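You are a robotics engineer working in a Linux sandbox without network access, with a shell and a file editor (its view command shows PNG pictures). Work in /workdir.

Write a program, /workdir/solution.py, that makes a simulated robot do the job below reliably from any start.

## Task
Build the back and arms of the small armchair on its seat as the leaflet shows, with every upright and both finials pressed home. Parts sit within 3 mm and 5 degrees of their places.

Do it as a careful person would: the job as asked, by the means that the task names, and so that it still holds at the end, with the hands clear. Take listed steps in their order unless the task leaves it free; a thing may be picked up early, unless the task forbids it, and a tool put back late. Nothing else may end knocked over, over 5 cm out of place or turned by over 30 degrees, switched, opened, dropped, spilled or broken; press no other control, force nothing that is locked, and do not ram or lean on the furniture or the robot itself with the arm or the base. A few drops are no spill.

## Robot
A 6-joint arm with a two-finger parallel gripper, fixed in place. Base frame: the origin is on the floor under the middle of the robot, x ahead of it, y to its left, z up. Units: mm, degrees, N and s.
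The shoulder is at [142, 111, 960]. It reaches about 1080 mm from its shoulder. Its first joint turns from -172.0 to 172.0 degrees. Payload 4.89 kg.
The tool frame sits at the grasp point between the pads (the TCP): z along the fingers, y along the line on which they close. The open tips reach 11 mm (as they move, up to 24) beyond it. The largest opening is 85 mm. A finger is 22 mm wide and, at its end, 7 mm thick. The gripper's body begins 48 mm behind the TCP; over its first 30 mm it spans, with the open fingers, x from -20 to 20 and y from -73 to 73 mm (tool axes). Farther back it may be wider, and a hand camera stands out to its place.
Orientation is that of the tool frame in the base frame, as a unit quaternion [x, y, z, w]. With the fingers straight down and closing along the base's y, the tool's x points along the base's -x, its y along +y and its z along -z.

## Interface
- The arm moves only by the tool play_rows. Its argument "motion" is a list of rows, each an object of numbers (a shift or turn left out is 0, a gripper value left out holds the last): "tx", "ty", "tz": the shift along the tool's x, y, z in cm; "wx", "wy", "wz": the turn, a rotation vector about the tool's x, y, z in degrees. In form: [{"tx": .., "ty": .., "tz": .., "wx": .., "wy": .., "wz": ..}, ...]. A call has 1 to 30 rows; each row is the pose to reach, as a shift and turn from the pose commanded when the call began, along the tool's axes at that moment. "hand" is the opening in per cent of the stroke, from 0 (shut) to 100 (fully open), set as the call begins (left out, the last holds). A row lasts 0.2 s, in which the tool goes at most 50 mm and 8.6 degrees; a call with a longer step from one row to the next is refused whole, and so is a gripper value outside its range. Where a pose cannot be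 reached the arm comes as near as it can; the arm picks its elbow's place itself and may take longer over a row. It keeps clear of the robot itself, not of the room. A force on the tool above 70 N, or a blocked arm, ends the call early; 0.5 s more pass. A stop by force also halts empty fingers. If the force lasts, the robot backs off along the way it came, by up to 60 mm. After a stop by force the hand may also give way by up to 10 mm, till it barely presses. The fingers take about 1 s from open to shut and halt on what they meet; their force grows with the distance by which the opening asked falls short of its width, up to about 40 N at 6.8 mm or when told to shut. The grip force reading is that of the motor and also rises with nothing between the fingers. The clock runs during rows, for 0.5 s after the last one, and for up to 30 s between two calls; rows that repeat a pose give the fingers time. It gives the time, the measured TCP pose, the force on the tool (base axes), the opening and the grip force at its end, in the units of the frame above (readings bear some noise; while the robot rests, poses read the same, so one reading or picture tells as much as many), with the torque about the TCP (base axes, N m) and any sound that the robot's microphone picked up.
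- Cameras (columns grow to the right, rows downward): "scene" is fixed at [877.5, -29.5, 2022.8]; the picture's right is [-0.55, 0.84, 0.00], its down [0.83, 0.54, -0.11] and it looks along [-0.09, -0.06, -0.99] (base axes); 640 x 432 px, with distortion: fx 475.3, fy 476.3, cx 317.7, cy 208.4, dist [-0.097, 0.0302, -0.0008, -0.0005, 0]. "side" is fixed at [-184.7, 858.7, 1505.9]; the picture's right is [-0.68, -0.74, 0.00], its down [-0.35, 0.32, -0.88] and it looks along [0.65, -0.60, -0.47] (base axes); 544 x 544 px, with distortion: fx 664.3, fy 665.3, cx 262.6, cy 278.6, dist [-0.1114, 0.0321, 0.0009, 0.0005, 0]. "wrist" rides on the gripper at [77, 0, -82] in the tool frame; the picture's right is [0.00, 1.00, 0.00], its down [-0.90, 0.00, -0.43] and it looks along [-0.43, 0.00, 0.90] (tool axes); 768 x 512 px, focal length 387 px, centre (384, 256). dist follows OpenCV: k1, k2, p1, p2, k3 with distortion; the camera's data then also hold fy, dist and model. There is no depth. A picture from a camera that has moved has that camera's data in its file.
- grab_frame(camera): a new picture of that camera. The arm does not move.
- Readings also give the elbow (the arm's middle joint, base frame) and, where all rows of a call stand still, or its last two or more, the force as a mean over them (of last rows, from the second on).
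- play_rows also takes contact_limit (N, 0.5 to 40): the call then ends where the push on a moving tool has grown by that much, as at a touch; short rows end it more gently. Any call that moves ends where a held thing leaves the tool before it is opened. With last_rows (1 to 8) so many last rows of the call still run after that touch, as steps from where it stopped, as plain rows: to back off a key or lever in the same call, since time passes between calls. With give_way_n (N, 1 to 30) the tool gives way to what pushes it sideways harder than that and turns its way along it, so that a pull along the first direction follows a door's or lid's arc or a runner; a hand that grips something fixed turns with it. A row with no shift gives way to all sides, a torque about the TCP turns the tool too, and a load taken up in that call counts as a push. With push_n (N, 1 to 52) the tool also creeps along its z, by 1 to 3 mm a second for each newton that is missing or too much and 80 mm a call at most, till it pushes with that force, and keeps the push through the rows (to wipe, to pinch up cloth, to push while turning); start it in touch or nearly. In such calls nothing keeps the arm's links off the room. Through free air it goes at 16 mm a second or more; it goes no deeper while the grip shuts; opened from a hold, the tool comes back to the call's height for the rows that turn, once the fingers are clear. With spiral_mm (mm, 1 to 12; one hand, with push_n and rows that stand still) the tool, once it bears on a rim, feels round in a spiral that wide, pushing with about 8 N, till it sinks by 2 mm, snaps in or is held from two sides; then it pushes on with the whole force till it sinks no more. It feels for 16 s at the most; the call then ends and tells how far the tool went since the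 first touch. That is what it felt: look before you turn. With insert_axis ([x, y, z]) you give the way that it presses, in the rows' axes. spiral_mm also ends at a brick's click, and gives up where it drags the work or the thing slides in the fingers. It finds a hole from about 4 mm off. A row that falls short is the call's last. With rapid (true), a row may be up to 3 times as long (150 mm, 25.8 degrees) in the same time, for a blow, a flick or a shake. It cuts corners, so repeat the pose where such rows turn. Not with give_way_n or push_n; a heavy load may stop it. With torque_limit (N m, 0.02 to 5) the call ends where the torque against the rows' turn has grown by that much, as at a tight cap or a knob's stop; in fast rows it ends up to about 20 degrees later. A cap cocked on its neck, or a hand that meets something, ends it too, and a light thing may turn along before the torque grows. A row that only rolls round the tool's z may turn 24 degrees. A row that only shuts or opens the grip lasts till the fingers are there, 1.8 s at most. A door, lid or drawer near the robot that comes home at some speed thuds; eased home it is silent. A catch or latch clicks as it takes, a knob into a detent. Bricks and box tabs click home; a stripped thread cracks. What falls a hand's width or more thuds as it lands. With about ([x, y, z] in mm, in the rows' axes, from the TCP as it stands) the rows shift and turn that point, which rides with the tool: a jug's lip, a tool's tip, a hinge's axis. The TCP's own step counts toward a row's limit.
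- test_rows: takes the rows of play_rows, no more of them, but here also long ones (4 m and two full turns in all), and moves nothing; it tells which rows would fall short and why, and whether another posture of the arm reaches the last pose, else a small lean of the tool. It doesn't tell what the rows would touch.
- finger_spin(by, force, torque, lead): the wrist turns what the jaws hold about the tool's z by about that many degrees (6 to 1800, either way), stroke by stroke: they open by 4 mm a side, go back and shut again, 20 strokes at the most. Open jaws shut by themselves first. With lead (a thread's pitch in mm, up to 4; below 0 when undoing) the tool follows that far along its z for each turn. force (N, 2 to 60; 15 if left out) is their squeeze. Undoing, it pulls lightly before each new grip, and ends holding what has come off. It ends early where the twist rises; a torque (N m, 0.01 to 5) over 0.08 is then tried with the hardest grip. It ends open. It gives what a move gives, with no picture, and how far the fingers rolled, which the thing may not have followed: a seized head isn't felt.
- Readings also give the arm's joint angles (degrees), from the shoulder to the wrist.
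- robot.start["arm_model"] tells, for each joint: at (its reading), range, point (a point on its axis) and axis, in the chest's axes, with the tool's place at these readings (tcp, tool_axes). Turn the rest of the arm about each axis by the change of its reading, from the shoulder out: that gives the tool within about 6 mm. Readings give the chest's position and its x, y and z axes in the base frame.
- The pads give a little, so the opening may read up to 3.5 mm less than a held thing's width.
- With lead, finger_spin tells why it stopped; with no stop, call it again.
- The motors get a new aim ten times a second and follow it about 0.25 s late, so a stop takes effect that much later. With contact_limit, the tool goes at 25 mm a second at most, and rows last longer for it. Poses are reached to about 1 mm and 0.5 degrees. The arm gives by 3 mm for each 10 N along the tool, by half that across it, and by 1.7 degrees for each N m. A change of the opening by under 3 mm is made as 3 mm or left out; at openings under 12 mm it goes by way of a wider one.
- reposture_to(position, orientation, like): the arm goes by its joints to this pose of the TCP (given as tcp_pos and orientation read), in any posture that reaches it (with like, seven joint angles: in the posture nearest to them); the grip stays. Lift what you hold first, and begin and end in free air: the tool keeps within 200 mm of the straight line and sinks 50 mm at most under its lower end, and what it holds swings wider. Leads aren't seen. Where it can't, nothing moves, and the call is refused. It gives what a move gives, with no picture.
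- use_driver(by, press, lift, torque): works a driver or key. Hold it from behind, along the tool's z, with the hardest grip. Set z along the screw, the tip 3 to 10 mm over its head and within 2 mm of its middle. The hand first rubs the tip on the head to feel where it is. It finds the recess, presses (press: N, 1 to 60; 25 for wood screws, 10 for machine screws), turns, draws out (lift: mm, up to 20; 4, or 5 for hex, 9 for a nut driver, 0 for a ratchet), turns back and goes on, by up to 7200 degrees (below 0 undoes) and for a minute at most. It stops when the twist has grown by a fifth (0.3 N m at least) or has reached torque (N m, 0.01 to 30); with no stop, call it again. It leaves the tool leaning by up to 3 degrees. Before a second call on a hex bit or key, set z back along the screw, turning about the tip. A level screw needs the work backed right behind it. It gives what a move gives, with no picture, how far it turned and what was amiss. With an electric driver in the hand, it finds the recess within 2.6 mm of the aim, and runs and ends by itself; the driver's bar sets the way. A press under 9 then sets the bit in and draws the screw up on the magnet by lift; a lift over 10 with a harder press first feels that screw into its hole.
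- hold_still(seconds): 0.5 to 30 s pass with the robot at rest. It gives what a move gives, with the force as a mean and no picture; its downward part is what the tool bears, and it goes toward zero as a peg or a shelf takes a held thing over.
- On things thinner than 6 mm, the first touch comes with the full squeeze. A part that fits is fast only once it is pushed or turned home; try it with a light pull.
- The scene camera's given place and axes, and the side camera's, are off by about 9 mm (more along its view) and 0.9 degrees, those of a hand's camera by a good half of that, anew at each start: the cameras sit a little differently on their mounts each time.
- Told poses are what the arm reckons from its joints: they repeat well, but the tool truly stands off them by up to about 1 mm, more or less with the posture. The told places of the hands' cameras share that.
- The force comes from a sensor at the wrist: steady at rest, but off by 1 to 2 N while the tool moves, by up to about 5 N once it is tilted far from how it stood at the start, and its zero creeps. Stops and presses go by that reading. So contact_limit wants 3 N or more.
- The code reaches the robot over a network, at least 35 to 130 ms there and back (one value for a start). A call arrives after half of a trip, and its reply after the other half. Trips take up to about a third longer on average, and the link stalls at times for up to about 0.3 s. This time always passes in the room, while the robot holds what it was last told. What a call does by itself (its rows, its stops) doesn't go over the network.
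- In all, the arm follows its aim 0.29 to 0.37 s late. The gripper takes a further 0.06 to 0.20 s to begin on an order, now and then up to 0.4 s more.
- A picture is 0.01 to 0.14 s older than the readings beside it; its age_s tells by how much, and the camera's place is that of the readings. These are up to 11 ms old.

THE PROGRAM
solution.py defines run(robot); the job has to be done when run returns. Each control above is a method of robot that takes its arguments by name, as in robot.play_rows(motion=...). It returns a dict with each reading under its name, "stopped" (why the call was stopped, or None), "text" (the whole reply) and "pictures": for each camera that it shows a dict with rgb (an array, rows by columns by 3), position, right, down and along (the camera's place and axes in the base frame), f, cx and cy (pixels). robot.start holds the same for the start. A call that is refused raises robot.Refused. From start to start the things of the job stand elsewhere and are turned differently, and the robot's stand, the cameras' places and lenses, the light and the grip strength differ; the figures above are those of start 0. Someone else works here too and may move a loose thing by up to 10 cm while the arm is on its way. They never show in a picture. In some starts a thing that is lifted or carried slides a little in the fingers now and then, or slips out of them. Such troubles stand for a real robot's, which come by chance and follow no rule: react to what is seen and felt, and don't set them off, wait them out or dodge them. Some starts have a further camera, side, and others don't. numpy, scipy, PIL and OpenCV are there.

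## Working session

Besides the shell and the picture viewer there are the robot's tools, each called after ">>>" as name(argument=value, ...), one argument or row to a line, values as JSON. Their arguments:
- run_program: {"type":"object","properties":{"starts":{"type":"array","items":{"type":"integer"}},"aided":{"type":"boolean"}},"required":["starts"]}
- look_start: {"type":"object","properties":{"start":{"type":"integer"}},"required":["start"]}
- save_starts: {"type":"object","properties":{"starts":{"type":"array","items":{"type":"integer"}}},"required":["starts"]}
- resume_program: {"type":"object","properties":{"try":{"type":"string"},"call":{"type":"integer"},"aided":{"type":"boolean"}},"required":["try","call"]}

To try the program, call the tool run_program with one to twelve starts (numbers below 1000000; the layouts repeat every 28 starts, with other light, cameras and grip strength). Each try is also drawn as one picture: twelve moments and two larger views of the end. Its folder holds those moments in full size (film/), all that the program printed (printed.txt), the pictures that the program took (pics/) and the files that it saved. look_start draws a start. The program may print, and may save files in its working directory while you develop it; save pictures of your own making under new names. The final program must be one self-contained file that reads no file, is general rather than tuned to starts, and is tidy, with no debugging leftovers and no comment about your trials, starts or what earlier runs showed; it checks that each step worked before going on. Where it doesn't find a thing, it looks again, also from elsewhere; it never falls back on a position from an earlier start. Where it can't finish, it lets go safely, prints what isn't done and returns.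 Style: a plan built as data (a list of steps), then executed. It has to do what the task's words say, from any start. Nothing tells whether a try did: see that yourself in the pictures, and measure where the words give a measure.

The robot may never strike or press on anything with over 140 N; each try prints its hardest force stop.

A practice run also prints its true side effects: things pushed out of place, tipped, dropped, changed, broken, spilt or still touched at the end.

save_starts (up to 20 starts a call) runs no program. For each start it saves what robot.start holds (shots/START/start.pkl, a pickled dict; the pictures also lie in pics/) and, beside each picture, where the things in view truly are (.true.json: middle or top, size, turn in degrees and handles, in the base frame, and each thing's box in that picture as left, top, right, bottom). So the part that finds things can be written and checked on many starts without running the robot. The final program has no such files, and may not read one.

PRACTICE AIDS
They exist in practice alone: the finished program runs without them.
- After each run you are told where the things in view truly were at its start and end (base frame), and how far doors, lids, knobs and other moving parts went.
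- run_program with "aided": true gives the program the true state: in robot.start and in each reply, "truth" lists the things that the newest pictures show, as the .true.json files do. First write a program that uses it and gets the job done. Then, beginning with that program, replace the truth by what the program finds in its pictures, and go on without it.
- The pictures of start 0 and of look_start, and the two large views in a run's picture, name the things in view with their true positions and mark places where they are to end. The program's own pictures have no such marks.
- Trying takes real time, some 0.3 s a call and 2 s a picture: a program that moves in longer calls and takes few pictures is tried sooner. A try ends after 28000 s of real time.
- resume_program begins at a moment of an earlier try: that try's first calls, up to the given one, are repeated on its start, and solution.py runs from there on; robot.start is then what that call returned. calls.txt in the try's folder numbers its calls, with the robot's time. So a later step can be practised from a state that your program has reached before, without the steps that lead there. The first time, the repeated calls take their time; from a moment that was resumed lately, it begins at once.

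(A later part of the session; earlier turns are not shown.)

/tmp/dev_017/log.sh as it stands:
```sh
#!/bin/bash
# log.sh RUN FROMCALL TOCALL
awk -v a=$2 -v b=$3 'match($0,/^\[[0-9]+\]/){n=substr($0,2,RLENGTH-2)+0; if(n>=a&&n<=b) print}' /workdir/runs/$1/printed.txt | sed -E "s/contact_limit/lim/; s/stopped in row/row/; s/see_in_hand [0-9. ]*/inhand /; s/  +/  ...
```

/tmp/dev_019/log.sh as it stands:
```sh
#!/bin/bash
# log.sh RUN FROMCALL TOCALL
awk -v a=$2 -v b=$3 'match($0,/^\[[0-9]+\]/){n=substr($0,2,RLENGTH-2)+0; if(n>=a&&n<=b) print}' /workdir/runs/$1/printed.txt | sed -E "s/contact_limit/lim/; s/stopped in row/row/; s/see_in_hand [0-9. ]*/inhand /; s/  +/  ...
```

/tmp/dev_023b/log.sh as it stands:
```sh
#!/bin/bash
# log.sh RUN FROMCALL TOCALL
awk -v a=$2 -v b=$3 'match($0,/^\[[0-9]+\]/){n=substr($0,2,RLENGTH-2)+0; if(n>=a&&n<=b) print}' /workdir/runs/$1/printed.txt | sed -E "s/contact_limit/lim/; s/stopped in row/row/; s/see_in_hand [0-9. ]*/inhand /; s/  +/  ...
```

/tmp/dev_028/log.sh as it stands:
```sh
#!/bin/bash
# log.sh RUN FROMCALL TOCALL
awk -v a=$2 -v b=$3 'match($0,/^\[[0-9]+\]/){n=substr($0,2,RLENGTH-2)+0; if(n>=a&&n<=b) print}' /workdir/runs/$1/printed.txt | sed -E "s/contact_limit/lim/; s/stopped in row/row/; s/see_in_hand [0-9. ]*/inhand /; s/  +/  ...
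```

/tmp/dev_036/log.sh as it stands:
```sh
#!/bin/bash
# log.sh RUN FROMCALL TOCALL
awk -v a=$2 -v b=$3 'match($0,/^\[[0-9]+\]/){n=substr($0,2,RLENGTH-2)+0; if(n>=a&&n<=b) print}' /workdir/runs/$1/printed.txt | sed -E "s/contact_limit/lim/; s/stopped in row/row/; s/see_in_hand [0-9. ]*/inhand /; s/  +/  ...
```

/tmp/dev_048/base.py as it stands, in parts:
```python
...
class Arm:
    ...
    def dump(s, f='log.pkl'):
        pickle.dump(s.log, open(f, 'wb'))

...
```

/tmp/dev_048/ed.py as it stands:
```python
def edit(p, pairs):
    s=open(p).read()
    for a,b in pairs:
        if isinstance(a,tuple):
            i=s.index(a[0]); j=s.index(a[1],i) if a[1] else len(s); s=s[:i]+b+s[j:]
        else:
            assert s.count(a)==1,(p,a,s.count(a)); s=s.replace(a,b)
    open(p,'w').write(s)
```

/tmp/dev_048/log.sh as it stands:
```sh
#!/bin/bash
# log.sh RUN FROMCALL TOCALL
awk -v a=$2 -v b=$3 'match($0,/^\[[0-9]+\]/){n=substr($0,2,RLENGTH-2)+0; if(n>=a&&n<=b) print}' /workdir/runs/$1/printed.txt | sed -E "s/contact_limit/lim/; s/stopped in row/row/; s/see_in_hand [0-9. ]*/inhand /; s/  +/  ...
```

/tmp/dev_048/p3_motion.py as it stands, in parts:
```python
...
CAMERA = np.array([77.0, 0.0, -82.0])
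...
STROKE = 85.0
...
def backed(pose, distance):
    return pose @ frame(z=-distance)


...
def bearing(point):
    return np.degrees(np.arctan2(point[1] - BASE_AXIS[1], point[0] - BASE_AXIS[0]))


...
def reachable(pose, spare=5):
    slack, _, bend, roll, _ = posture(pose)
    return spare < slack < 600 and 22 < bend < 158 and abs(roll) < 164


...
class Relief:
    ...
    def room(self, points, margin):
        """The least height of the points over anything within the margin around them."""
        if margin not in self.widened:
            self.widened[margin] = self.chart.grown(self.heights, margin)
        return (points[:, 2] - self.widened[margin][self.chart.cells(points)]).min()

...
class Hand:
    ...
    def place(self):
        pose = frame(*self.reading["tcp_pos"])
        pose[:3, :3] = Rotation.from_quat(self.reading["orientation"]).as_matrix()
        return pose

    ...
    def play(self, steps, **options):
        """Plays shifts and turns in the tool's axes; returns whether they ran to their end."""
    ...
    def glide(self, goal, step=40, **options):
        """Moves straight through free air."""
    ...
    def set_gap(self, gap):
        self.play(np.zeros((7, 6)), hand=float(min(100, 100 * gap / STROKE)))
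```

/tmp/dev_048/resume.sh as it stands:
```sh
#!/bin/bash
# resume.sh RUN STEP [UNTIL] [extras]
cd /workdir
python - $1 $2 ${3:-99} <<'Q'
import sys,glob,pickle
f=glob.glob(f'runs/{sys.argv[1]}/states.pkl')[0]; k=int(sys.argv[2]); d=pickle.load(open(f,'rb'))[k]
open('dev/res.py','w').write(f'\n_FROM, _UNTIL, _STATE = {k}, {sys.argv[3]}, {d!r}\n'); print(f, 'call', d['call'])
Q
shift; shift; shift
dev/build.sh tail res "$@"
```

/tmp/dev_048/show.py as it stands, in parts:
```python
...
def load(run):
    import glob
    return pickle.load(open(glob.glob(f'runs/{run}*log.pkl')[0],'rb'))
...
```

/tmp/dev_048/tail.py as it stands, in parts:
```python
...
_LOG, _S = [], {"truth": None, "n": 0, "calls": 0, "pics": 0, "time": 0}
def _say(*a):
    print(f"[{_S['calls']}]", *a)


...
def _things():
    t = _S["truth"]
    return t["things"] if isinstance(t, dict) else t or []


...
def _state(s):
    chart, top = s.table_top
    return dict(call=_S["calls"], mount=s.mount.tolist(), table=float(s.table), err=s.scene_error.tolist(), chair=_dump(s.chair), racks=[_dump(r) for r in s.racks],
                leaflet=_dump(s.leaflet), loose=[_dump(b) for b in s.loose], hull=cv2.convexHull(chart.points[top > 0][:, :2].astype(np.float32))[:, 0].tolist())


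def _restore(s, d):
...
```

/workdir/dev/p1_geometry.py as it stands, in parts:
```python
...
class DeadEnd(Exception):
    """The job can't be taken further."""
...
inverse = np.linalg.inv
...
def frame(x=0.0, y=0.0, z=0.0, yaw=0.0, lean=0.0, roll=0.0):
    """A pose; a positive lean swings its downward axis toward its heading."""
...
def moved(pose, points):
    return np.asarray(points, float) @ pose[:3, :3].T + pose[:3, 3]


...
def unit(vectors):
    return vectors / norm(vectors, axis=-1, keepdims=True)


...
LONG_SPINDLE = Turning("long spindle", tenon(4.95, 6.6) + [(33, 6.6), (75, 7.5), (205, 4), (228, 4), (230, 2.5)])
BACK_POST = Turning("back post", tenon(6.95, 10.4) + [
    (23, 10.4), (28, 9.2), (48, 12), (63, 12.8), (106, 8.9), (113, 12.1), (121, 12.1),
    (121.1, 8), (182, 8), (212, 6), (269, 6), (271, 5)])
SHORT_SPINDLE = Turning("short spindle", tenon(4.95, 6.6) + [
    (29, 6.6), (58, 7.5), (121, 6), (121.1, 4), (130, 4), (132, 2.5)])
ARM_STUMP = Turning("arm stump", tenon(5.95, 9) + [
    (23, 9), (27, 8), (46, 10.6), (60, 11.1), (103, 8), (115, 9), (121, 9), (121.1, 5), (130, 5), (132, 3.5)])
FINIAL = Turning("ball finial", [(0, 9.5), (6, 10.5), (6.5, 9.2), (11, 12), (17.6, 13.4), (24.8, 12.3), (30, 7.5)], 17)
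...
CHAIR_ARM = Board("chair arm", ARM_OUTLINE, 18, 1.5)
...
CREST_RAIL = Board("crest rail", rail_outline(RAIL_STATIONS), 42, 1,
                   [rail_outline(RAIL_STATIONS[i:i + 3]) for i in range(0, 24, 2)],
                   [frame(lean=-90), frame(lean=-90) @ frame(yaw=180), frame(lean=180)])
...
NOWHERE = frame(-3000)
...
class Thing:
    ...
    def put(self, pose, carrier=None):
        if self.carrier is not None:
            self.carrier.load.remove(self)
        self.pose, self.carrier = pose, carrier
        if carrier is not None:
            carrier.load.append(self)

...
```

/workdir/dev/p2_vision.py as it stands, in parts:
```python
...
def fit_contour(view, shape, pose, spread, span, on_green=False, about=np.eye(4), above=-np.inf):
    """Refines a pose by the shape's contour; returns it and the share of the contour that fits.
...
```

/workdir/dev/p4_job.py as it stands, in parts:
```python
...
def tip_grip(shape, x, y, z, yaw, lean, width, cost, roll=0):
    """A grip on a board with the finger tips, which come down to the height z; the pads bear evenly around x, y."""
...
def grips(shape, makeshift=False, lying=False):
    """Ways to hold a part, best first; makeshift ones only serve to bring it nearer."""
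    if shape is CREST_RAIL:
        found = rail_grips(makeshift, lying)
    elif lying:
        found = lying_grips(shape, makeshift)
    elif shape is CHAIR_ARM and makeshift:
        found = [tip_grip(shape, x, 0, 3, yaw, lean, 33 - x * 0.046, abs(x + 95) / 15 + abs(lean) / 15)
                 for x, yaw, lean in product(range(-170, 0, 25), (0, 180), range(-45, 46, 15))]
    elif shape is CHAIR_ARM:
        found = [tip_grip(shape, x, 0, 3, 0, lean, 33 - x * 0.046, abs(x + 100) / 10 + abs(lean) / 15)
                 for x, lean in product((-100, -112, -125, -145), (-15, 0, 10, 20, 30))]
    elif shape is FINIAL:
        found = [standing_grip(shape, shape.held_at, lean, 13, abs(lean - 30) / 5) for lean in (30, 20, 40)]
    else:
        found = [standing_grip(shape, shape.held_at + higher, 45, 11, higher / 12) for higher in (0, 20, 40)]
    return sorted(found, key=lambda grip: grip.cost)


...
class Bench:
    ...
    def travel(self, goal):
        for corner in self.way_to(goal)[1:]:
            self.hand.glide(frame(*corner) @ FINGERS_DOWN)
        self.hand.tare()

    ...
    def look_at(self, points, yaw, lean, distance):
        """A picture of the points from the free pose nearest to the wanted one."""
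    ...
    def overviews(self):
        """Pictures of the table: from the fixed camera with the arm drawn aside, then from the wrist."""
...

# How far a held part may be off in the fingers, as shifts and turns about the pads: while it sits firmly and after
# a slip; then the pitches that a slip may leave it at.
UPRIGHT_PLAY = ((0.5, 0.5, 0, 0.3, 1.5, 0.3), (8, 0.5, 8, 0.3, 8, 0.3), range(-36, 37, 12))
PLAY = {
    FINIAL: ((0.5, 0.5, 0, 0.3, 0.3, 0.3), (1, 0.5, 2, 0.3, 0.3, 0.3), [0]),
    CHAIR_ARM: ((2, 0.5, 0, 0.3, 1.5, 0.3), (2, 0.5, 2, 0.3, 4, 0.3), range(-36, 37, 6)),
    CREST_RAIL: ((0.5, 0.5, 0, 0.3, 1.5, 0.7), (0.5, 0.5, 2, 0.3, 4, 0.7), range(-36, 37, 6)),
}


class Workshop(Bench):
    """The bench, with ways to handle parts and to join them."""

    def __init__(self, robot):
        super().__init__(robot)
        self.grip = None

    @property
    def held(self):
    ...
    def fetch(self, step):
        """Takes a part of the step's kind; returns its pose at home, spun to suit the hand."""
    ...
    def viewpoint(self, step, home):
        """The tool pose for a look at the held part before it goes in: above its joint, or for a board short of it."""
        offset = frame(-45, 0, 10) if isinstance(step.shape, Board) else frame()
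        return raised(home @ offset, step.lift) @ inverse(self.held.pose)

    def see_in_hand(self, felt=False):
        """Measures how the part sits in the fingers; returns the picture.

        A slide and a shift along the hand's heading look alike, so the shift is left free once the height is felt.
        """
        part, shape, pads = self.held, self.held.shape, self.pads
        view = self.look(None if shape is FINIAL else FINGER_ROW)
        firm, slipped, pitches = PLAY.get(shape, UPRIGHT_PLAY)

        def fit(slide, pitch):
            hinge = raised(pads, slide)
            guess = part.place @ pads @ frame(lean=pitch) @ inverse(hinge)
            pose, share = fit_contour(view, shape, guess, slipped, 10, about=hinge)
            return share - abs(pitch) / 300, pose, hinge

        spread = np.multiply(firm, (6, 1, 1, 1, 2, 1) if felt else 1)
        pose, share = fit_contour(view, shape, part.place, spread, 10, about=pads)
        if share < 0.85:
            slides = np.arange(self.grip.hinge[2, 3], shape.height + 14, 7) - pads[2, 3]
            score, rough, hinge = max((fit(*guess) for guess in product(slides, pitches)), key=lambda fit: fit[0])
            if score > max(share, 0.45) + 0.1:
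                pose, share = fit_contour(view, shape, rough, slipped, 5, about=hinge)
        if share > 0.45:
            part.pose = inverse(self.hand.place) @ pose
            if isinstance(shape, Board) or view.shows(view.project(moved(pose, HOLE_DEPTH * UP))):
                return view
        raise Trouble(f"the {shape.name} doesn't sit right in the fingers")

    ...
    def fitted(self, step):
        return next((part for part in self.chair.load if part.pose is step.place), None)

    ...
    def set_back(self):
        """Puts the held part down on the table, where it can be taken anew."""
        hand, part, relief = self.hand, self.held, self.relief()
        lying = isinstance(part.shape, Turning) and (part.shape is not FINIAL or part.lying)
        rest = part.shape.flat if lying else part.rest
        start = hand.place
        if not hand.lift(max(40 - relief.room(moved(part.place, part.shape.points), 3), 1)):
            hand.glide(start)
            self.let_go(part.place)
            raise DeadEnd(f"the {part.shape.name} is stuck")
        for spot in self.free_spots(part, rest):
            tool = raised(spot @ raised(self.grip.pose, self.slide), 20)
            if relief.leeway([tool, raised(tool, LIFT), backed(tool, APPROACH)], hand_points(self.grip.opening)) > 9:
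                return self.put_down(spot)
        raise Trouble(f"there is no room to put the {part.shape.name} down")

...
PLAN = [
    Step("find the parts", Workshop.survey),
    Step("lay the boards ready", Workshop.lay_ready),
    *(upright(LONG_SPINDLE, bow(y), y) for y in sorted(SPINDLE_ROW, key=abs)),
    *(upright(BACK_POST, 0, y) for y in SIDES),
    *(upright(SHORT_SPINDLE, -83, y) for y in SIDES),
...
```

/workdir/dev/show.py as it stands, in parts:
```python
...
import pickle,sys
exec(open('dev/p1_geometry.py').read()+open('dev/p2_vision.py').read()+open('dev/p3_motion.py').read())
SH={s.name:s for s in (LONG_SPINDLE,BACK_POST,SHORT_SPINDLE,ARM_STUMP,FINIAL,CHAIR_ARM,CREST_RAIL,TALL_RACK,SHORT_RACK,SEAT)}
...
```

View /workdir/pics/show.png

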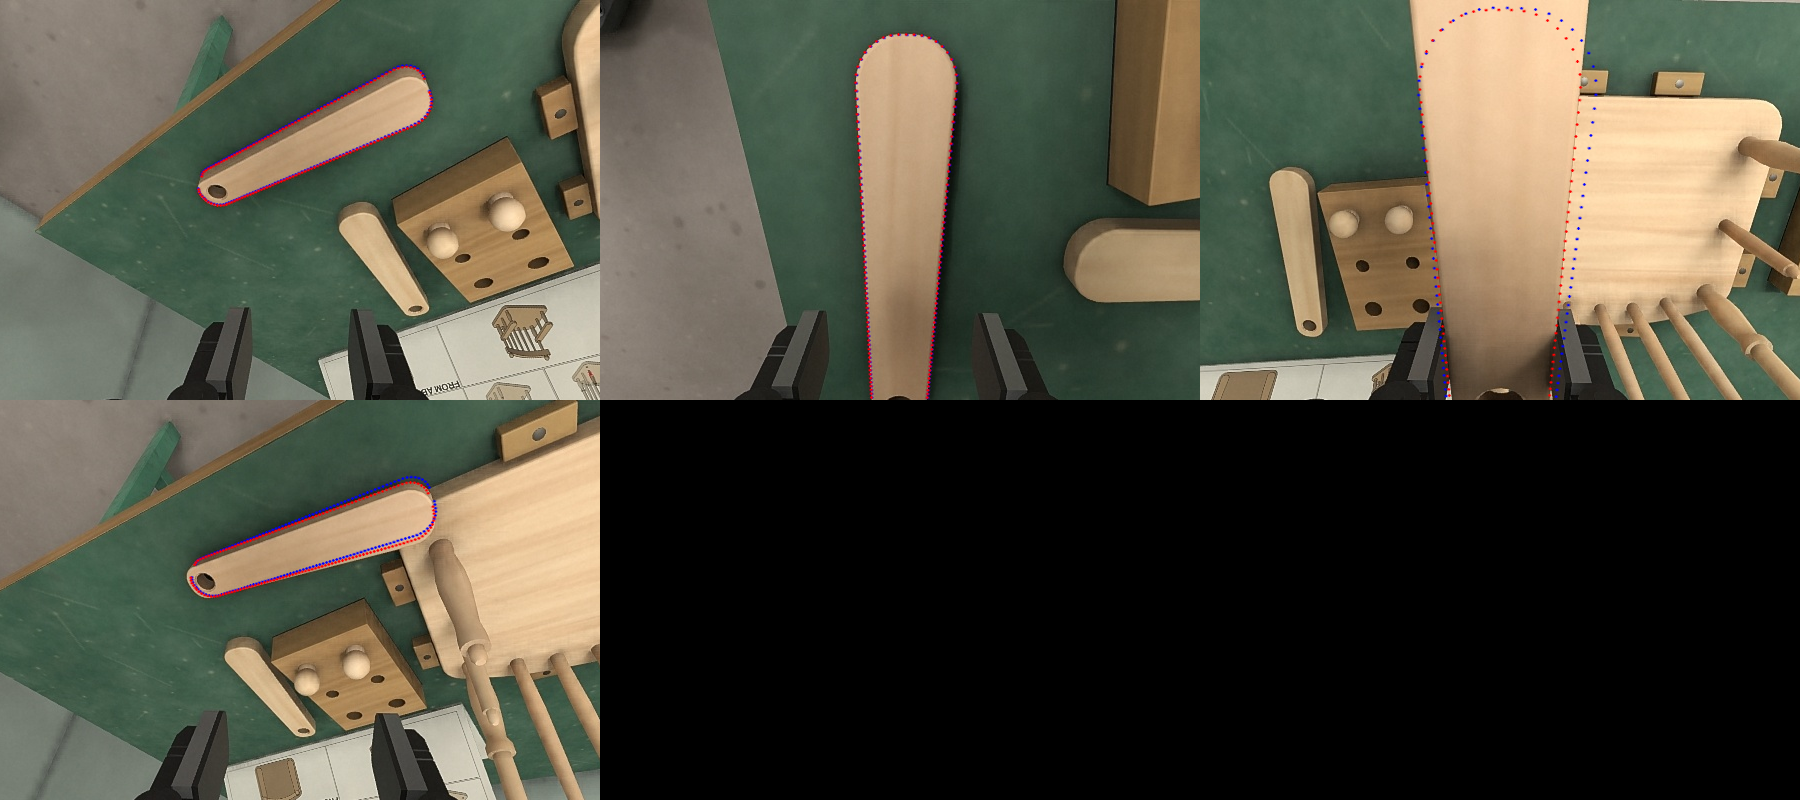

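```bash
cd /workdir; for d in runs/026_* runs/028_* runs/035_* runs/049_*; do t=$(grep -h TROUBLE $d/printed.txt | head -3 | sed -E 's/TROUBLE //; s/ in [a-z_<0-9]+$//; s/the //g' | cut -c1-52 | tr '\n' ';'); h=$(grep -h HOPFAIL $d/printed.txt | awk '{print $NF}' | tr '\n' ' '); echo "$(basename $d) $t | $h"; done | cut -c1-200
```

```text
026_start57 [247] it has slid;[383] it has slid; | 
026_start58 [509] chair arm has slid in fingers;[657] crest rail has slid in fingers;[689] fingers missed crest rail; | 
026_start60  | 
026_start62  | 
026_start64 [143] hand was stopped in row 2: force on tool chang; | 
026_start68 [621] crest rail has slid in fingers;[659] crest rail has slid in fingers; | 
026_start69 [648] crest rail has slid in fingers; | 
026_start70 [539] fingers missed chair arm; | 
026_start71  | 
026_start73 [242] long spindle doesn't touch seat;[244] long spindle doesn't sit right in fingers;[245] there is no free way for hand; | 
026_start74  | 
026_start76  | 
028_start56 [756] fingers missed chair arm; | 
028_start59  | 14.0 14.8 
028_start61 [17] seat isn't to be seen;[34] seat isn't to be seen;[51] seat isn't to be seen; | 
028_start63  | 
028_start65  | 
028_start66 [702] chair arm has slid in fingers; | 
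028_start67  | 
028_start72 [56] crest rail doesn't come to rest;[479] long spindle can't be pressed home;[491] long spindle has fallen from its place; | 13.3 
028_start75  | 
028_start77 [755] hand was stopped in row 4: held thing left too; | 21.1 
028_start78  | 
028_start79  | 24.3 
035_start5035  | 
035_start5046  | 
035_start5050 [819] hand was stopped in row 9: force on tool chang; | 
035_start5073  | 
035_start5084  | 
035_start5091  | 
035_start5106 [135] long spindle doesn't stay in fingers;[891] hand was stopped in row 7: held thing left too;[908] crest rail isn't where it was seen; | 13.9 23.1 
035_start5111  | 
035_start5115  | 
035_start5117  | 
035_start61  | 
035_start72  | 
049_start100  | 
049_start102  | 
049_start104 [746] chair arm doesn't go onto uprights;[749] there is no free way for hand;[752] there is no free way for hand; | 
049_start105  | 
049_start106 [37] crest rail isn't where it was seen;[834] chair arm has slid in fingers;[857] chair arm isn't where it was; | 14.1 
049_start109 [746] fingers missed chair arm; | 
049_start110 [42] chair arm doesn't come free;[510] hand was stopped in row 5: held thing left too;[511] back post doesn't stay in fingers; | 14.4 0.0 
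049_start84 [725] fingers missed chair arm;[887] there is no free way for hand;[890] there is no free way for hand; | 
049_start87  | 
049_start88 [777] hand was stopped in row 11: force on tool chan; | 
049_start91  | 
049_start95  | 13.3 
```

```bash
cd /workdir; dev/log.sh 049_start110 485 520 200 | head -40;  dev/log.sh 049_start104 625 660 170 | head -40
```

```text
[485] === step 8 press in back post t=920
[491] fit#41 locate 0.95 0.95 tall rack moved [0.2 0.2 0. 0. 0. 0.] share 0.95 yaw -1.4 
[492] set_gap<take<fetch hand: 44.7 [757.1 63.4 988.7] F [-0.2 -0.3 0.3] M0.10 gap 38.2 0.0 
[494] fit#42 confirm back post moved [0.7 0.4 0. 0. 0. -0.] share 0.90 yaw 12.0 true-fit [-0.8 0.4 -0.3] yaw -91.0 tilt 0
[497] set_gap<take<fetch hand: 0.0 [846.6 167.7 815.5] F [0.8 -0.6 -0.7] M0.11 gap 24.5 27.5 
[498] shift<lift<take lim: 6 [846.7 168. 860.4] F [0.9 -0.8 -1.5] M0.13 gap 24.5 26.6 
[499] fit#43 inhand back post moved [0.4 0.2 -1.3 0.1 -0.2 -0.] share 1.00 yaw 11.9 true-fit [1.1 0.7 1.1] yaw -91.0 tilt 0
[510] glide<hop<_hop2 [675.1 131.4 860.3] F [0.4 -0.4 -0.9] M0.08 gap 0.0 21.2 row 5: the held thing left the tool; the commanded pose is now the measured one 
[510] TROUBLE the hand was row 5: the held thing left the tool; the commanded pose is now the measured one in glide<hop<_hop2<carry
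[510] HOPFAIL [675.1 131.4 860.3] 0.0
[511] set_gap<carry<enter hand: 0.0 [675.1 131.4 860.3] F [0.7 -0.3 -0.7] M0.08 gap 0.0 21.6 
[511] TROUBLE the back post doesnt stay in the fingers in carry<enter<carry_out
[512] set_gap<free_hand hand: 0.0 [675.1 131.4 860.3] F [0.7 -0.2 -0.8] M0.10 gap 0.0 21.9 
[515] find tall rack [772. 148. 740. -2. -0. 0.] 0.94 
[515] find short rack [835.8 -352.1 740. -4. -0. 0.] 0.94 
[515] find chair arm [862.1 -456. 740. 0. -0. 0.] 0.85 true-fit [9. -5. 0.] yaw -89.0 tilt 0
[515] find crest rail [784.7 367. 740. -114. -0. 0.] 0.80 true-fit [-5.4 -9.8 0.] yaw 156.0 tilt 0
[515] find chair arm [656.8 -642.6 740. -74. -0. 0.] 0.91 true-fit [7.7 -3. 0.] yaw -164.0 tilt 0
[515] find back post [740.7 106.3 753.7 160. -89.2 180.] 0.48 true-fit [0. -8. 15.1] yaw 72.0 tilt 99
[625] === step 13 put on chair arm t=1017
[631] fit#49 post_top back post moved [-1.1 -0. 0. 0. 0. 0.] share 1.00 yaw 0.0 true-fit [1.2 -0.3 0.2] yaw -115.0 tilt 0
[633] fit#50 locate 1.00 0.56 chair arm moved [0. 0.1 0. 0. 0. 0.] share 1.00 yaw -1.4 true-fit [0.1 -0.8 -0.3] yaw -91.0 tilt 0
[634] set_gap<take<fetch hand: 58.8 [657.7 -309.4 981.2] F [0.6 0.7 -0.5] M0.11 gap 49.9 0.2 
[636] fit#51 confirm chair arm moved [0.6 0.1 0. 0. 0. 0.] share 1.00 yaw -1.4 true-fit [-0.5 -0.9 -0.3] yaw -91.0 tilt 0
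[638] set_gap<take<fetch hand: 0.0 [700.4 -372.7 764.9] F [0.3 0.1 0.5] M0.04 gap 37.9 40.4 
[639] shift<lift<take lim: 6 [700.7 -372.8 809.8] F [0.7 0.3 -1.6] M0.12 gap 37.9 40.6 
[645] fit#52 inhand chair arm moved [0.3 -0.1 0.8 0. -0.5 -0.3] share 1.00 yaw -0.1 true-fit [0.3 -0.2 -0.7] yaw -90.0 tilt 0
[647] shift<slip_over lim: 5 [646.5 -119.8 1032.4] F [-0. 0.3 1.3] M0.13 gap 37.6 40.1 
[648] fit#53 inhand chair arm moved [0.8 -0.2 11.5 -0. -6.5 -0.] share 0.89 yaw -0.1 true-fit [-6.1 -0.5 -2.2] yaw -90.0 tilt 6
[650] level 152.2
[652] shift<slip_over lim: 5 [650.6 -119.8 1032.9] F [0.4 -0.2 2.] M0.07 gap 37.6 39.9 
[653] fit#54 inhand chair arm moved [0.1 0.1 8.4 -0. -4.7 0.1] share 0.95 yaw 0.0 true-fit [-6.2 -0.4 -1.4] yaw -90.0 tilt 5
[655] level 150.0
[657] shift<slip_over lim: 5 [650.9 -118.6 1032.8] F [0.2 0.1 2.4] M0.11 gap 37.6 39.4 
[658] fit#55 inhand chair arm moved [-0.3 0.3 6.3 -0. -3.6 0.1] share 0.85 yaw 0.1 true-fit [-5.7 -0.7 -0.2] yaw -90.0 tilt 5
```

```bash
cd /workdir; cat dev/x_drop.py dev/x_par.py dev/x_fell.py dev/x_lost.py; cat dev/mock.py; sed -n 1,40p dev/t_inhand.py
```

```text
import sys as _sys
_glide0 = Hand.glide
_DROP = {"left": _AFTER}
def _glidex(self, goal, step=40, **options):
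    if self.load and self.load[0].shape is _WHAT and "travel" in _callers() and _DROP["left"] is not None:
        a, b = hand_coordinates(self.place), hand_coordinates(goal)
        length = norm(b[:3] - a[:3])
        if length > _DROP["left"]:
            _glide0(self, frame(*(a + (b - a) * _DROP["left"] / length)) @ FINGERS_DOWN, step)
            _DROP["left"] = None
            _say("INJECT", self.place[:3, 3])
            way = (b - a)[:3] / length @ self.place[:3, :3]
            self.play([np.r_[way * 12 * k, 0, 0, 0] for k in range(1, 6)], hand=float(100 * (self.gap + 5) / STROKE))
            self.set_gap(0)
            raise Trouble("injected drop")
        _DROP["left"] -= length
    return _glide0(self, goal, step, **options)
Hand.glide = _glidex
_WHAT, _AFTER = CREST_RAIL, np.random.default_rng(int(_tm.time())).uniform(10, 110)

_slip0, _tas1, _find0 = Workshop.slip_over, turned_as_seen, Workshop.find
_X = {"n": 0, "fool": 0}
def _slipx(self, step, home, tops):
    if step.shape is not CREST_RAIL:
        return _slip0(self, step, home, tops)
    if _X["n"] >= len(_CASES):
        raise DeadEnd("test")
    lean, skip, _X["fool"] = _CASES[_X["n"]]
    _X["n"] += 1
    part, relief = self.held, self.relief()
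    for spot in self.free_spots(part, raised(grounded(frame(lean=lean) @ part.shape.flat, part.shape.points), 6)):
        tool = spot @ self.grip.pose
        if relief.leeway([tool, raised(tool, LIFT), backed(tool, APPROACH)], hand_points(self.grip.opening)) > 5:
            skip -= 1
            if skip < 0:
                break
    _say("INJECT", lean, spot[:3, 3], spot[:3, 2], _X)
    self.put_down(spot)
    self.loose.remove(part); self.lose(part)
    self.take_stock([*self.racks, *self.loose])
    self.fetch(step)
    return _slipx(self, step, home, tops)
Workshop.slip_over = _slipx
def turned_as_seen(view, pose):
    out = _tas1(view, pose)
    if _X["fool"] and abs(out[2, 2]) < 0.7:
        return out @ frame(z=42, roll=180)
    if out[2, 2] < -0.7:
        _X["fool"] = 0
    return out
_CASES = [(69, 0, 0), (69, 4, 1), (69, 9, 0), (66, 14, 0), (69, 2, 0)]

_restore0 = _restore
def _restore(s, d):
    _restore0(s, d)
    s.take_stock([*s.racks, *s.loose])
def _stop_here(self, step, home, tops):
    raise SystemExit
_thread0 = Workshop.find
def _findx(self, thing):
    _thread0(self, thing)
    if thing.shape is CREST_RAIL and _DONE_AFTER_FIND:
        _say("STANDS")
        raise DeadEnd("test")
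Workshop.find = _findx
_DONE_AFTER_FIND = False
"""planning only, on the saved starts with true places"""
import pickle,json,time,sys,os
for n in ('p1_geometry','p2_vision','p3_motion','p4_job'): exec(open(f'dev/{n}.py').read())
np.set_printoptions(suppress=True,linewidth=200,precision=0)
def world(i):
    d=pickle.load(open(f'shots/{i}/start.pkl','rb'))
    T=[]
    for cam in ('scene','side','wrist'):
        f=f'shots/{i}/pics/000_{cam}.true.json'
        if os.path.exists(f):
            for x in json.load(open(f))['things']:
                if not any(y['centre']==x['centre'] for y in T): T.append(x)
    class R: start=d; Refused=KeyError
    s=Workshop(R); v=View(d['pictures']['scene']); s.table_top=table_top(v); sv=Survey(v,*s.table_top)
    by=lambda n:[x for x in T if x['name']==n]
    s.chair.pose,share=sv.find(s.chair); s.leaflet.pose,_=sv.find(s.leaflet)
    if share<0.55 or len(by('back post'))<2 or len(by('arm stump'))<2 or len(by('chair arm'))<2 or not by('curved crest rail'): return None
    for rack,n,off in ((s.racks[0],'back post',84),(s.racks[1],'arm stump',56)):
        c=np.mean([x['centre'] for x in by(n)],0); rack.pose=frame(c[0],c[1],740,by(n)[0]['yaw']+90)@frame(-off)
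    sv.discount(s.chair); sv.discount(s.racks[0]); p,sh=sv.find(s.racks[1])
    if sh>0.8:
        s.scene_error=frame(*(s.racks[1].pose-p)[:2,3]); s.chair.pose=s.scene_error@s.chair.pose; s.leaflet.pose=s.scene_error@s.leaflet.pose; s.table_top[0].shift(s.scene_error)
    s.loose=[Thing(CHAIR_ARM,frame(*x['centre'][:2],740,x['yaw']+90)@frame(89.3)) for x in by('chair arm')]
    x=by('curved crest rail')[0]; s.loose.append(Thing(CREST_RAIL,frame(*x['centre'][:2],740,x['yaw']+90)@frame(-8)))
    return s
OUT=[]
def setpose(h,p,gap=None):
    h.reading=dict(tcp_pos=p[:3,3],orientation=Rotation.from_matrix(p[:3,:3]).as_quat(),finger_gap=h.gap if gap is None else gap,contact_force=[0,0,0])
    return True
Hand.glide=lambda h,g,step=0,**k:setpose(h,g)
def _shift(h,way,step,limit=None):
    setpose(h,frame(*way)@h.place); return not(limit and way[2]<0)
Hand.shift=_shift
Hand.press=lambda *a:True
Hand.lift=lambda h,z:setpose(h,raised(h.place,z))
Hand.set_gap=lambda h,g:setpose(h,h.place,g or h.width)
Bench.look=lambda *a:None
turned_as_seen=lambda v,p:p
Hand.relax=lambda *a:None
def _locate(s,t):
    c=moved(t.pose,t.shape.centre); s.look_at(moved(t.pose,np.vstack(t.shape.pieces)),bearing(c),25,330)
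Bench.locate=_locate
fit_contour=lambda v,sh,p,*a,**k:(p,1)
_take=Workshop.take
def take(s,part,g,pose):
    s.hand.width=g.width; co=coordinates(g.pose@FINGERS_DOWN); sh=part.shape
    r=roomiest(s.relief(part),pose,g.entry,g.opening,LIFT,False)[1]
    OUT.append(str(r)+(f'({co[0] if sh is CHAIR_ARM else co[1]:.0f},{co[3]:.0f},{co[4]:.0f},{g.roll})' if isinstance(sh,Board) else f'({co[4]:.0f})' if sh is FINIAL else '' if g.hinge[2,3]==60 else f'@{g.hinge[2,3]:.0f}'))
    _take(s,part,g,pose)
Workshop.take=take
def enter(s,step,home):
    OUT[-1]+='/'+str(roomiest(s.relief(),home,s.grip.pose,s.grip.opening,step.lift,False)[1])
    if step.place[2,3]==FOOT and not s.relief().leeway([raised(home@frame(-18),HOLE_DEPTH)@s.grip.pose],hand_points(round(s.grip.width))): OUT[-1]+='T!'
    vp=s.viewpoint(step,home); s.travel(vp)
    s.bring(home)
Workshop.enter=enter
post_top=lambda v,place,g:(1,place)
Workshop.slip_over=lambda s,step,home,tops:enter(s,step,home)
Workshop.lower=lambda *a:None
_drag=Workshop.drag
def drag(s,b):
    p=b.pose; _drag(s,b); OUT.append(f'DRAG{norm(b.pose-p):.0f}')
Workshop.drag=drag
_put=Workshop.put_down
def put(s,spot): OUT[-1]+=f'->{moved(spot,s.held.shape.centre)[:2]}'; _put(s,spot)
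Workshop.put_down=put
if __name__=='__main__':
  for i in map(int,sys.argv[1:]):
    s=world(i)
    if s is None: print(i,'hidden'); continue
    t=time.time(); setpose(s.hand,PARKING[0]); OUT.clear(); worst=0
    for step in PLAN[1:]:
        t1=time.time()
        try: step.action(s,step)
        except Trouble as e:
            import traceback; print(i,[f.name for f in traceback.extract_tb(e.__traceback__)],e,OUT,s.hand.place[:3,3])
            OUT.append(f'<{step.name}: {e}>')
            if s.hand.load: s.held.put(step.place if step.shape else NOWHERE,s.chair)
            setpose(s.hand,PARKING[0])
        worst=max(worst,time.time()-t1)
    print(i,s.chair.pose[:2,3],*OUT,f't={time.time()-t:.0f}/{worst:.0f}',flush=True)
import sys,glob,pickle,time
for n in ('p1_geometry','p2_vision'): exec(open(f'dev/{n}.py').read())
np.set_printoptions(suppress=True,linewidth=200,precision=1)
SH={s.name:s for s in (LONG_SPINDLE, BACK_POST, SHORT_SPINDLE, ARM_STUMP, FINIAL, CHAIR_ARM, CREST_RAIL)}
def view_of(r):
    v=View.__new__(View); v.told,v.pose,v.focus,v.centre,v.size=r['told'],r['cam'],r['f'],r['c'],r['size']; v.distortion=np.zeros(5)
    v.rgb=cv2.imdecode(r['jpg'],1)[...,::-1].astype(np.float32); return v
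def records(pat,names):
    for f in sorted(glob.glob(f'runs/{pat}/log.pkl')):
        for i,r in enumerate(pickle.load(open(f,'rb'))):
            if r['who'].startswith('see_in_hand') and r['shape'] in names and r['truth']:
                T=r['truth']; T=T['things'] if isinstance(T,dict) else T
                sh=SH[r['shape']]; mid=np.r_[(sh.points.max(0)+sh.points.min(0))[:2]/2,sh.height/2]
                c=[x for x in T if sh.name in x['name']]
                if c: yield f[5:-8]+f':{i}',r,sh,mid,min(c,key=lambda x:norm(np.array(x['centre'])-moved(r['out'],mid)))
def tilt(p): return np.degrees(np.arccos(min(1,p[2,2])))
```

```bash
cd /workdir; cp -r dev /tmp/dev_049; cat > /tmp/ga.py <<'E'
for n in ('p1_geometry','p2_vision','p3_motion','p4_job'): exec(open(f'dev/{n}.py').read())
import glob,pickle
print(sorted(round(pickle.load(open(f,'rb'))['pictures']['wrist']['f']) for f in glob.glob('shots/*/start.pkl'))[::6])
for lean in (-15,0,10,20,30):
    out=[]
    for x in (-100,-112,-118,-125,-135,-145):
        g=tip_grip(CHAIR_ARM,x,0,3,0,lean,37,0)
        p=moved(inverse(g.pose),[(-194.3,0,16.5)])[0]-CAMERA
        out.append(f'{x}:{p[0]/p[2]:.2f}')
    print(lean,*out)
E
python /tmp/ga.py; seq 0 27 | xargs -P2 -n7 python dev/mock.py > /tmp/mock_old.txt; grep -oE '\(-1[0-9]+,-?0,-?[0-9]+,0\)(/[0-9]+)?' /tmp/mock_old.txt | sort | uniq -c
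```

```text
[387, 387, 387, 387, 387, 387, 387, 387, 387, 387, 387, 387, 387, 387, 387, 387, 387, 387, 387, 387, 387, 387, 387, 387, 387]
-15 -100:0.13 -112:0.03 -118:-0.02 -125:-0.08 -135:-0.17 -145:-0.27
0 -100:0.19 -112:0.06 -118:-0.01 -125:-0.09 -135:-0.20 -145:-0.31
10 -100:0.20 -112:0.04 -118:-0.03 -125:-0.12 -135:-0.24 -145:-0.35
20 -100:0.18 -112:-0.01 -118:-0.09 -125:-0.18 -135:-0.30 -145:-0.41
30 -100:0.09 -112:-0.11 -118:-0.20 -125:-0.29 -135:-0.40 -145:-0.50
     36 (-100,0,-0,0)/12
      6 (-102,0,10,0)/12
      5 (-105,0,20,0)/12
      2 (-108,0,-15,0)/9
      1 (-130,0,20,0)/12
```

```bash
cd /workdir; python - <<'E'
import sys; sys.path.insert(0,'dev')
from ed import edit
edit('dev/p3_motion.py',[("    return spare < slack < 600 and 22 < bend < 158 and abs(roll) < 164","    return spare < slack < 600 and abs(bend - 90) < 73 - spare and abs(roll) < 169 - spare")])
edit('dev/p4_job.py',[
("""abs(x + 100) / 10 + abs(lean) / 15)
                 for x, lean in product((-100, -112, -125, -145), (-15, 0, 10, 20, 30))]""",
"""abs(x + 115) / 10 + abs(lean) / 15)
                 for x, lean in product((-115, -128, -145), (-15, 0, 10, 20, 30))]"""),
("""    elif shape is CHAIR_ARM:
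""","""    elif shape is CHAIR_ARM:  # near enough to its front end for the camera to see that
"""),
(("# How far a held part may be off","class Workshop"),
'''# How far a held part may be off in the fingers, as shifts and turns about the pads: while it sits firmly and after
# a slip; then the pitches and the level shifts that a slip may leave it at.
UPRIGHT_PLAY = ((0.5, 0.5, 0, 0.3, 1.5, 0.3), (8, 0.5, 8, 0.3, 8, 0.3), range(-36, 37, 12), [0])
PLAY = {
    FINIAL: ((0.5, 0.5, 0, 0.3, 0.3, 0.3), (1, 0.5, 2, 0.3, 0.3, 0.3), [0], [0]),
    CHAIR_ARM: ((2, 0.5, 0, 0.3, 1.5, 0.3), (3, 0.5, 2, 0.3, 4, 0.3), range(-36, 37, 6), range(-10, 11, 5)),
    CREST_RAIL: ((0.5, 0.5, 0, 0.3, 1.5, 0.7), (0.5, 0.5, 2, 0.3, 4, 0.7), range(-36, 37, 6), [0]),
}


'''),
(("        firm, slipped, pitches = PLAY","        spread = np.multiply"),
'''        firm, slipped, pitches, shifts = PLAY.get(shape, UPRIGHT_PLAY)

        def fit(slide, pitch, shift):
            hinge = frame(shift, 0, slide) @ pads
            guess = part.place @ pads @ frame(lean=pitch) @ inverse(hinge)
            pose, share = fit_contour(view, shape, guess, slipped, 10, about=hinge)
            return share - (abs(pitch) + abs(shift)) / 300, pose, hinge

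'''),
("            score, rough, hinge = max((fit(*guess) for guess in product(slides, pitches)), key=lambda fit: fit[0])",
 "            fits = [fit(*guess) for guess in product(slides, pitches, shifts)]\n            score, rough, hinge = max(fits, key=lambda fit: fit[0])"),
("relief.room(moved(part.place, part.shape.points), 3), 1)):","relief.room(moved(part.place, part.shape.points), 12), 1)):"),
])
E
cat > dev/x_pile.py <<'E'

def _pile(self, step):
    rng = np.random.default_rng(int(_tm.time()))
    shots = []
    for shape in _PILE:
        st = next(s for s in PLAN if s.shape is shape and not self.fitted(s))
        home = self.fetch(st)
        part = self.held
        self.see_in_hand()
        goal = self.viewpoint(st, home)
        spot = moved(self.chair.place, (rng.uniform(-170, -50), rng.uniform(-110, 110), 0))
        goal = frame(*(spot - home[:3, 3]) * [1, 1, 0]) @ goal
        try:
            self.travel(goal)
        except Trouble:
            pass
        way = unit(np.r_[rng.normal(size=2), 0]) @ self.hand.place[:3, :3]
        _say("INJECT", shape.name, self.hand.place[:3, 3])
        self.hand.play([np.r_[way * 6 * k, 0, 0, 0] for k in range(1, 6)], hand=float(100 * (self.hand.gap + 8) / STROKE))
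        self.hand.set_gap(60)
        self.hand.glide(backed(self.hand.place, 60))
        part.put(NOWHERE)
        views = self.overviews()
        scene = next(views)
        t1 = _S["truth"]
        middle = moved(self.chair.place, [(-80, 0, 22)])
        wrist = self.look_at(middle, bearing(middle[0]), 10, 450)
        _say("LIES", [(x["name"], x["centre"], x.get("tilt")) for x in _things() if shape.name in x["name"] and abs(x.get("tilt", 0)) > 5])
        shots.append(dict(shape=shape.name, scene=scene, wrist=wrist, truth=t1, truth2=_S["truth"], state=_state(self)))
    _pk.dump([{k: vars(v) if isinstance(v, View) else v for k, v in s.items()} for s in shots], open("pile.pkl", "wb"))
    raise DeadEnd("test")
Workshop.carry_out = lambda self, step: (_restore(self, _STATE), _pile(self, step))
_PILE = [LONG_SPINDLE, SHORT_SPINDLE, BACK_POST, ARM_STUMP]
E
python dev/steps.py '049_start91' | cut -c1-300; dev/resume.sh 049_start91 4 4 x_pile
```

```text
049_start91 ...............|15:PUT PUT ok..
runs/049_start91/states.pkl call 155
```

>>> resume_program(
  try="runs/049_start91",
  call=155,
  aided=true,
)

```text
start 91: the program ran to its end; ended at 415 s after 54 calls; force stops 0; side effects: none; picture: runs/050_start91/film.png
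truly, at the start (base frame, mm): chair arm middle [791.0, -418.0, 749.0], turned -90.0 degrees; chair arm middle [791.0, -499.0, 749.0], turned -86.0 degrees; curved crest rail middle [916.0, 348.0, 761.0], turned -176.0 degrees; back post middle [885.0, 219.0, 883.0], turned -92.0 degrees; back post middle [883.0, 163.0, 883.0], turned -92.0 degrees; long spindle middle [829.0, 222.0, 863.0], turned -92.0 degrees; long spindle middle [827.0, 166.0, 863.0], turned -92.0 degrees; long spindle middle [773.0, 224.0, 863.0], turned -92.0 degrees; long spindle middle [771.0, 168.0, 863.0], turned -92.0 degrees; long spindle middle [716.0, 198.0, 863.0], turned -92.0 degrees; arm stump middle [918.0, -288.0, 814.0], turned -95.0 degrees; arm stump middle [913.0, -344.0, 814.0], turned -95.0 degrees; short spindle middle [862.0, -283.0, 814.0], turned -95.0 degrees; short spindle middle [858.0, -339.0, 814.0], turned -95.0 degrees; ball finial middle [807.0, -279.0, 791.0], turned -95.0 degrees; ball finial middle [802.0, -335.0, 791.0], turned -95.0 degrees
truly, at the end (base frame, mm): chair arm middle [791.0, -418.0, 749.0], turned -90.0 degrees; chair arm middle [791.0, -499.0, 749.0], turned -86.0 degrees; curved crest rail middle [916.0, 348.0, 761.0], turned -176.0 degrees; back post middle [885.0, 219.0, 883.0], turned -92.0 degrees; back post middle [883.0, 163.0, 883.0], turned -92.0 degrees; long spindle middle [829.0, 221.0, 863.0], turned -92.0 degrees; long spindle middle [827.0, 165.0, 863.0], turned -92.0 degrees; long spindle middle [810.0, -144.0, 769.0], turned -139.0 degrees; long spindle middle [921.0, -89.0, 861.0], turned -47.0 degrees; long spindle middle [924.0, -50.0, 861.0], turned -112.0 degrees; arm stump middle [918.0, -288.0, 814.0], turned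 -95.0 degrees; arm stump middle [913.0, -344.0, 814.0], turned -95.0 degrees; short spindle middle [810.0, -61.0, 770.0], turned -163.0 degrees; short spindle middle [858.0, -339.0, 814.0], turned -95.0 degrees; ball finial middle [807.0, -279.0, 791.0], turned -95.0 degrees; ball finial middle [802.0, -335.0, 791.0], turned -95.0 degrees
(_restore(self, _STATE), _pile(self, step))
                                                                     ~~~~~^^^^^^^^^^^^
  File "solution.py", line 1988, in _pile
    home = self.fetch(st)
  File "solution.py", line 1352, in fetch
    raise Trouble(f"there is no room to take the {step.shape.name}")
<run_path>.Trouble: there is no room to take the back post

.                                                                                                                                                                                                                                                                                                                                                                                                                                                                                                                                                                                                                                                                                                                            
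.                                                                                                                                                                                                                                                                                                                                                                                                                                                                                                                                                                                                                                                                                                                            
.                                                                                                                                                                                                                                                                                                                                                                                                                                                                                                                                                                                                                                                                                                                            
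calls 209 real 68 cpu 5
```

```bash
cd /workdir; ls runs/050_start91/pics | tail -30 | tr '\n' ' '; grep -E "INJECT|LIES" runs/050_start91/printed.txt | cut -c1-200; python - <<'E'
import glob,cv2,numpy as np
s=sorted(glob.glob('runs/050_start91/pics/*scene.png'))[-1]; n=int(s.split('/')[-1].split('_')[0])
w=[f for f in sorted(glob.glob('runs/050_start91/pics/*wrist.png')) if int(f.split('/')[-1].split('_')[0])>n][0]
a=cv2.imread(s)[120:340,200:480]; a=cv2.resize(a,None,fx=512/220,fy=512/220,interpolation=cv2.INTER_CUBIC); b=cv2.imread(w)
cv2.imwrite('pics/show.png',np.hstack([a[:512],b]))
E
```

```text
193_wrist.json 193_wrist.png 197_wrist.json 197_wrist.png 203_wrist.json 203_wrist.png 216_scene.json 216_scene.png 218_wrist.json 218_wrist.png 220_wrist.json 220_wrist.png 223_wrist.json 223_wrist.png 230_wrist.json 230_wrist.png 242_scene.json 242_scene.png 244_wrist.json 244_wrist.png 246_wrist.json 246_wrist.png [175] INJECT long spindle [728.8 -61.5 860.5]
[183] LIES [('long spindle', [810.0, -144.0, 769.0], 91)]
[199] INJECT short spindle [779.4  10.4 860.2]
[207] LIES [('short spindle', [810.0, -61.0, 770.0], 91)]
```

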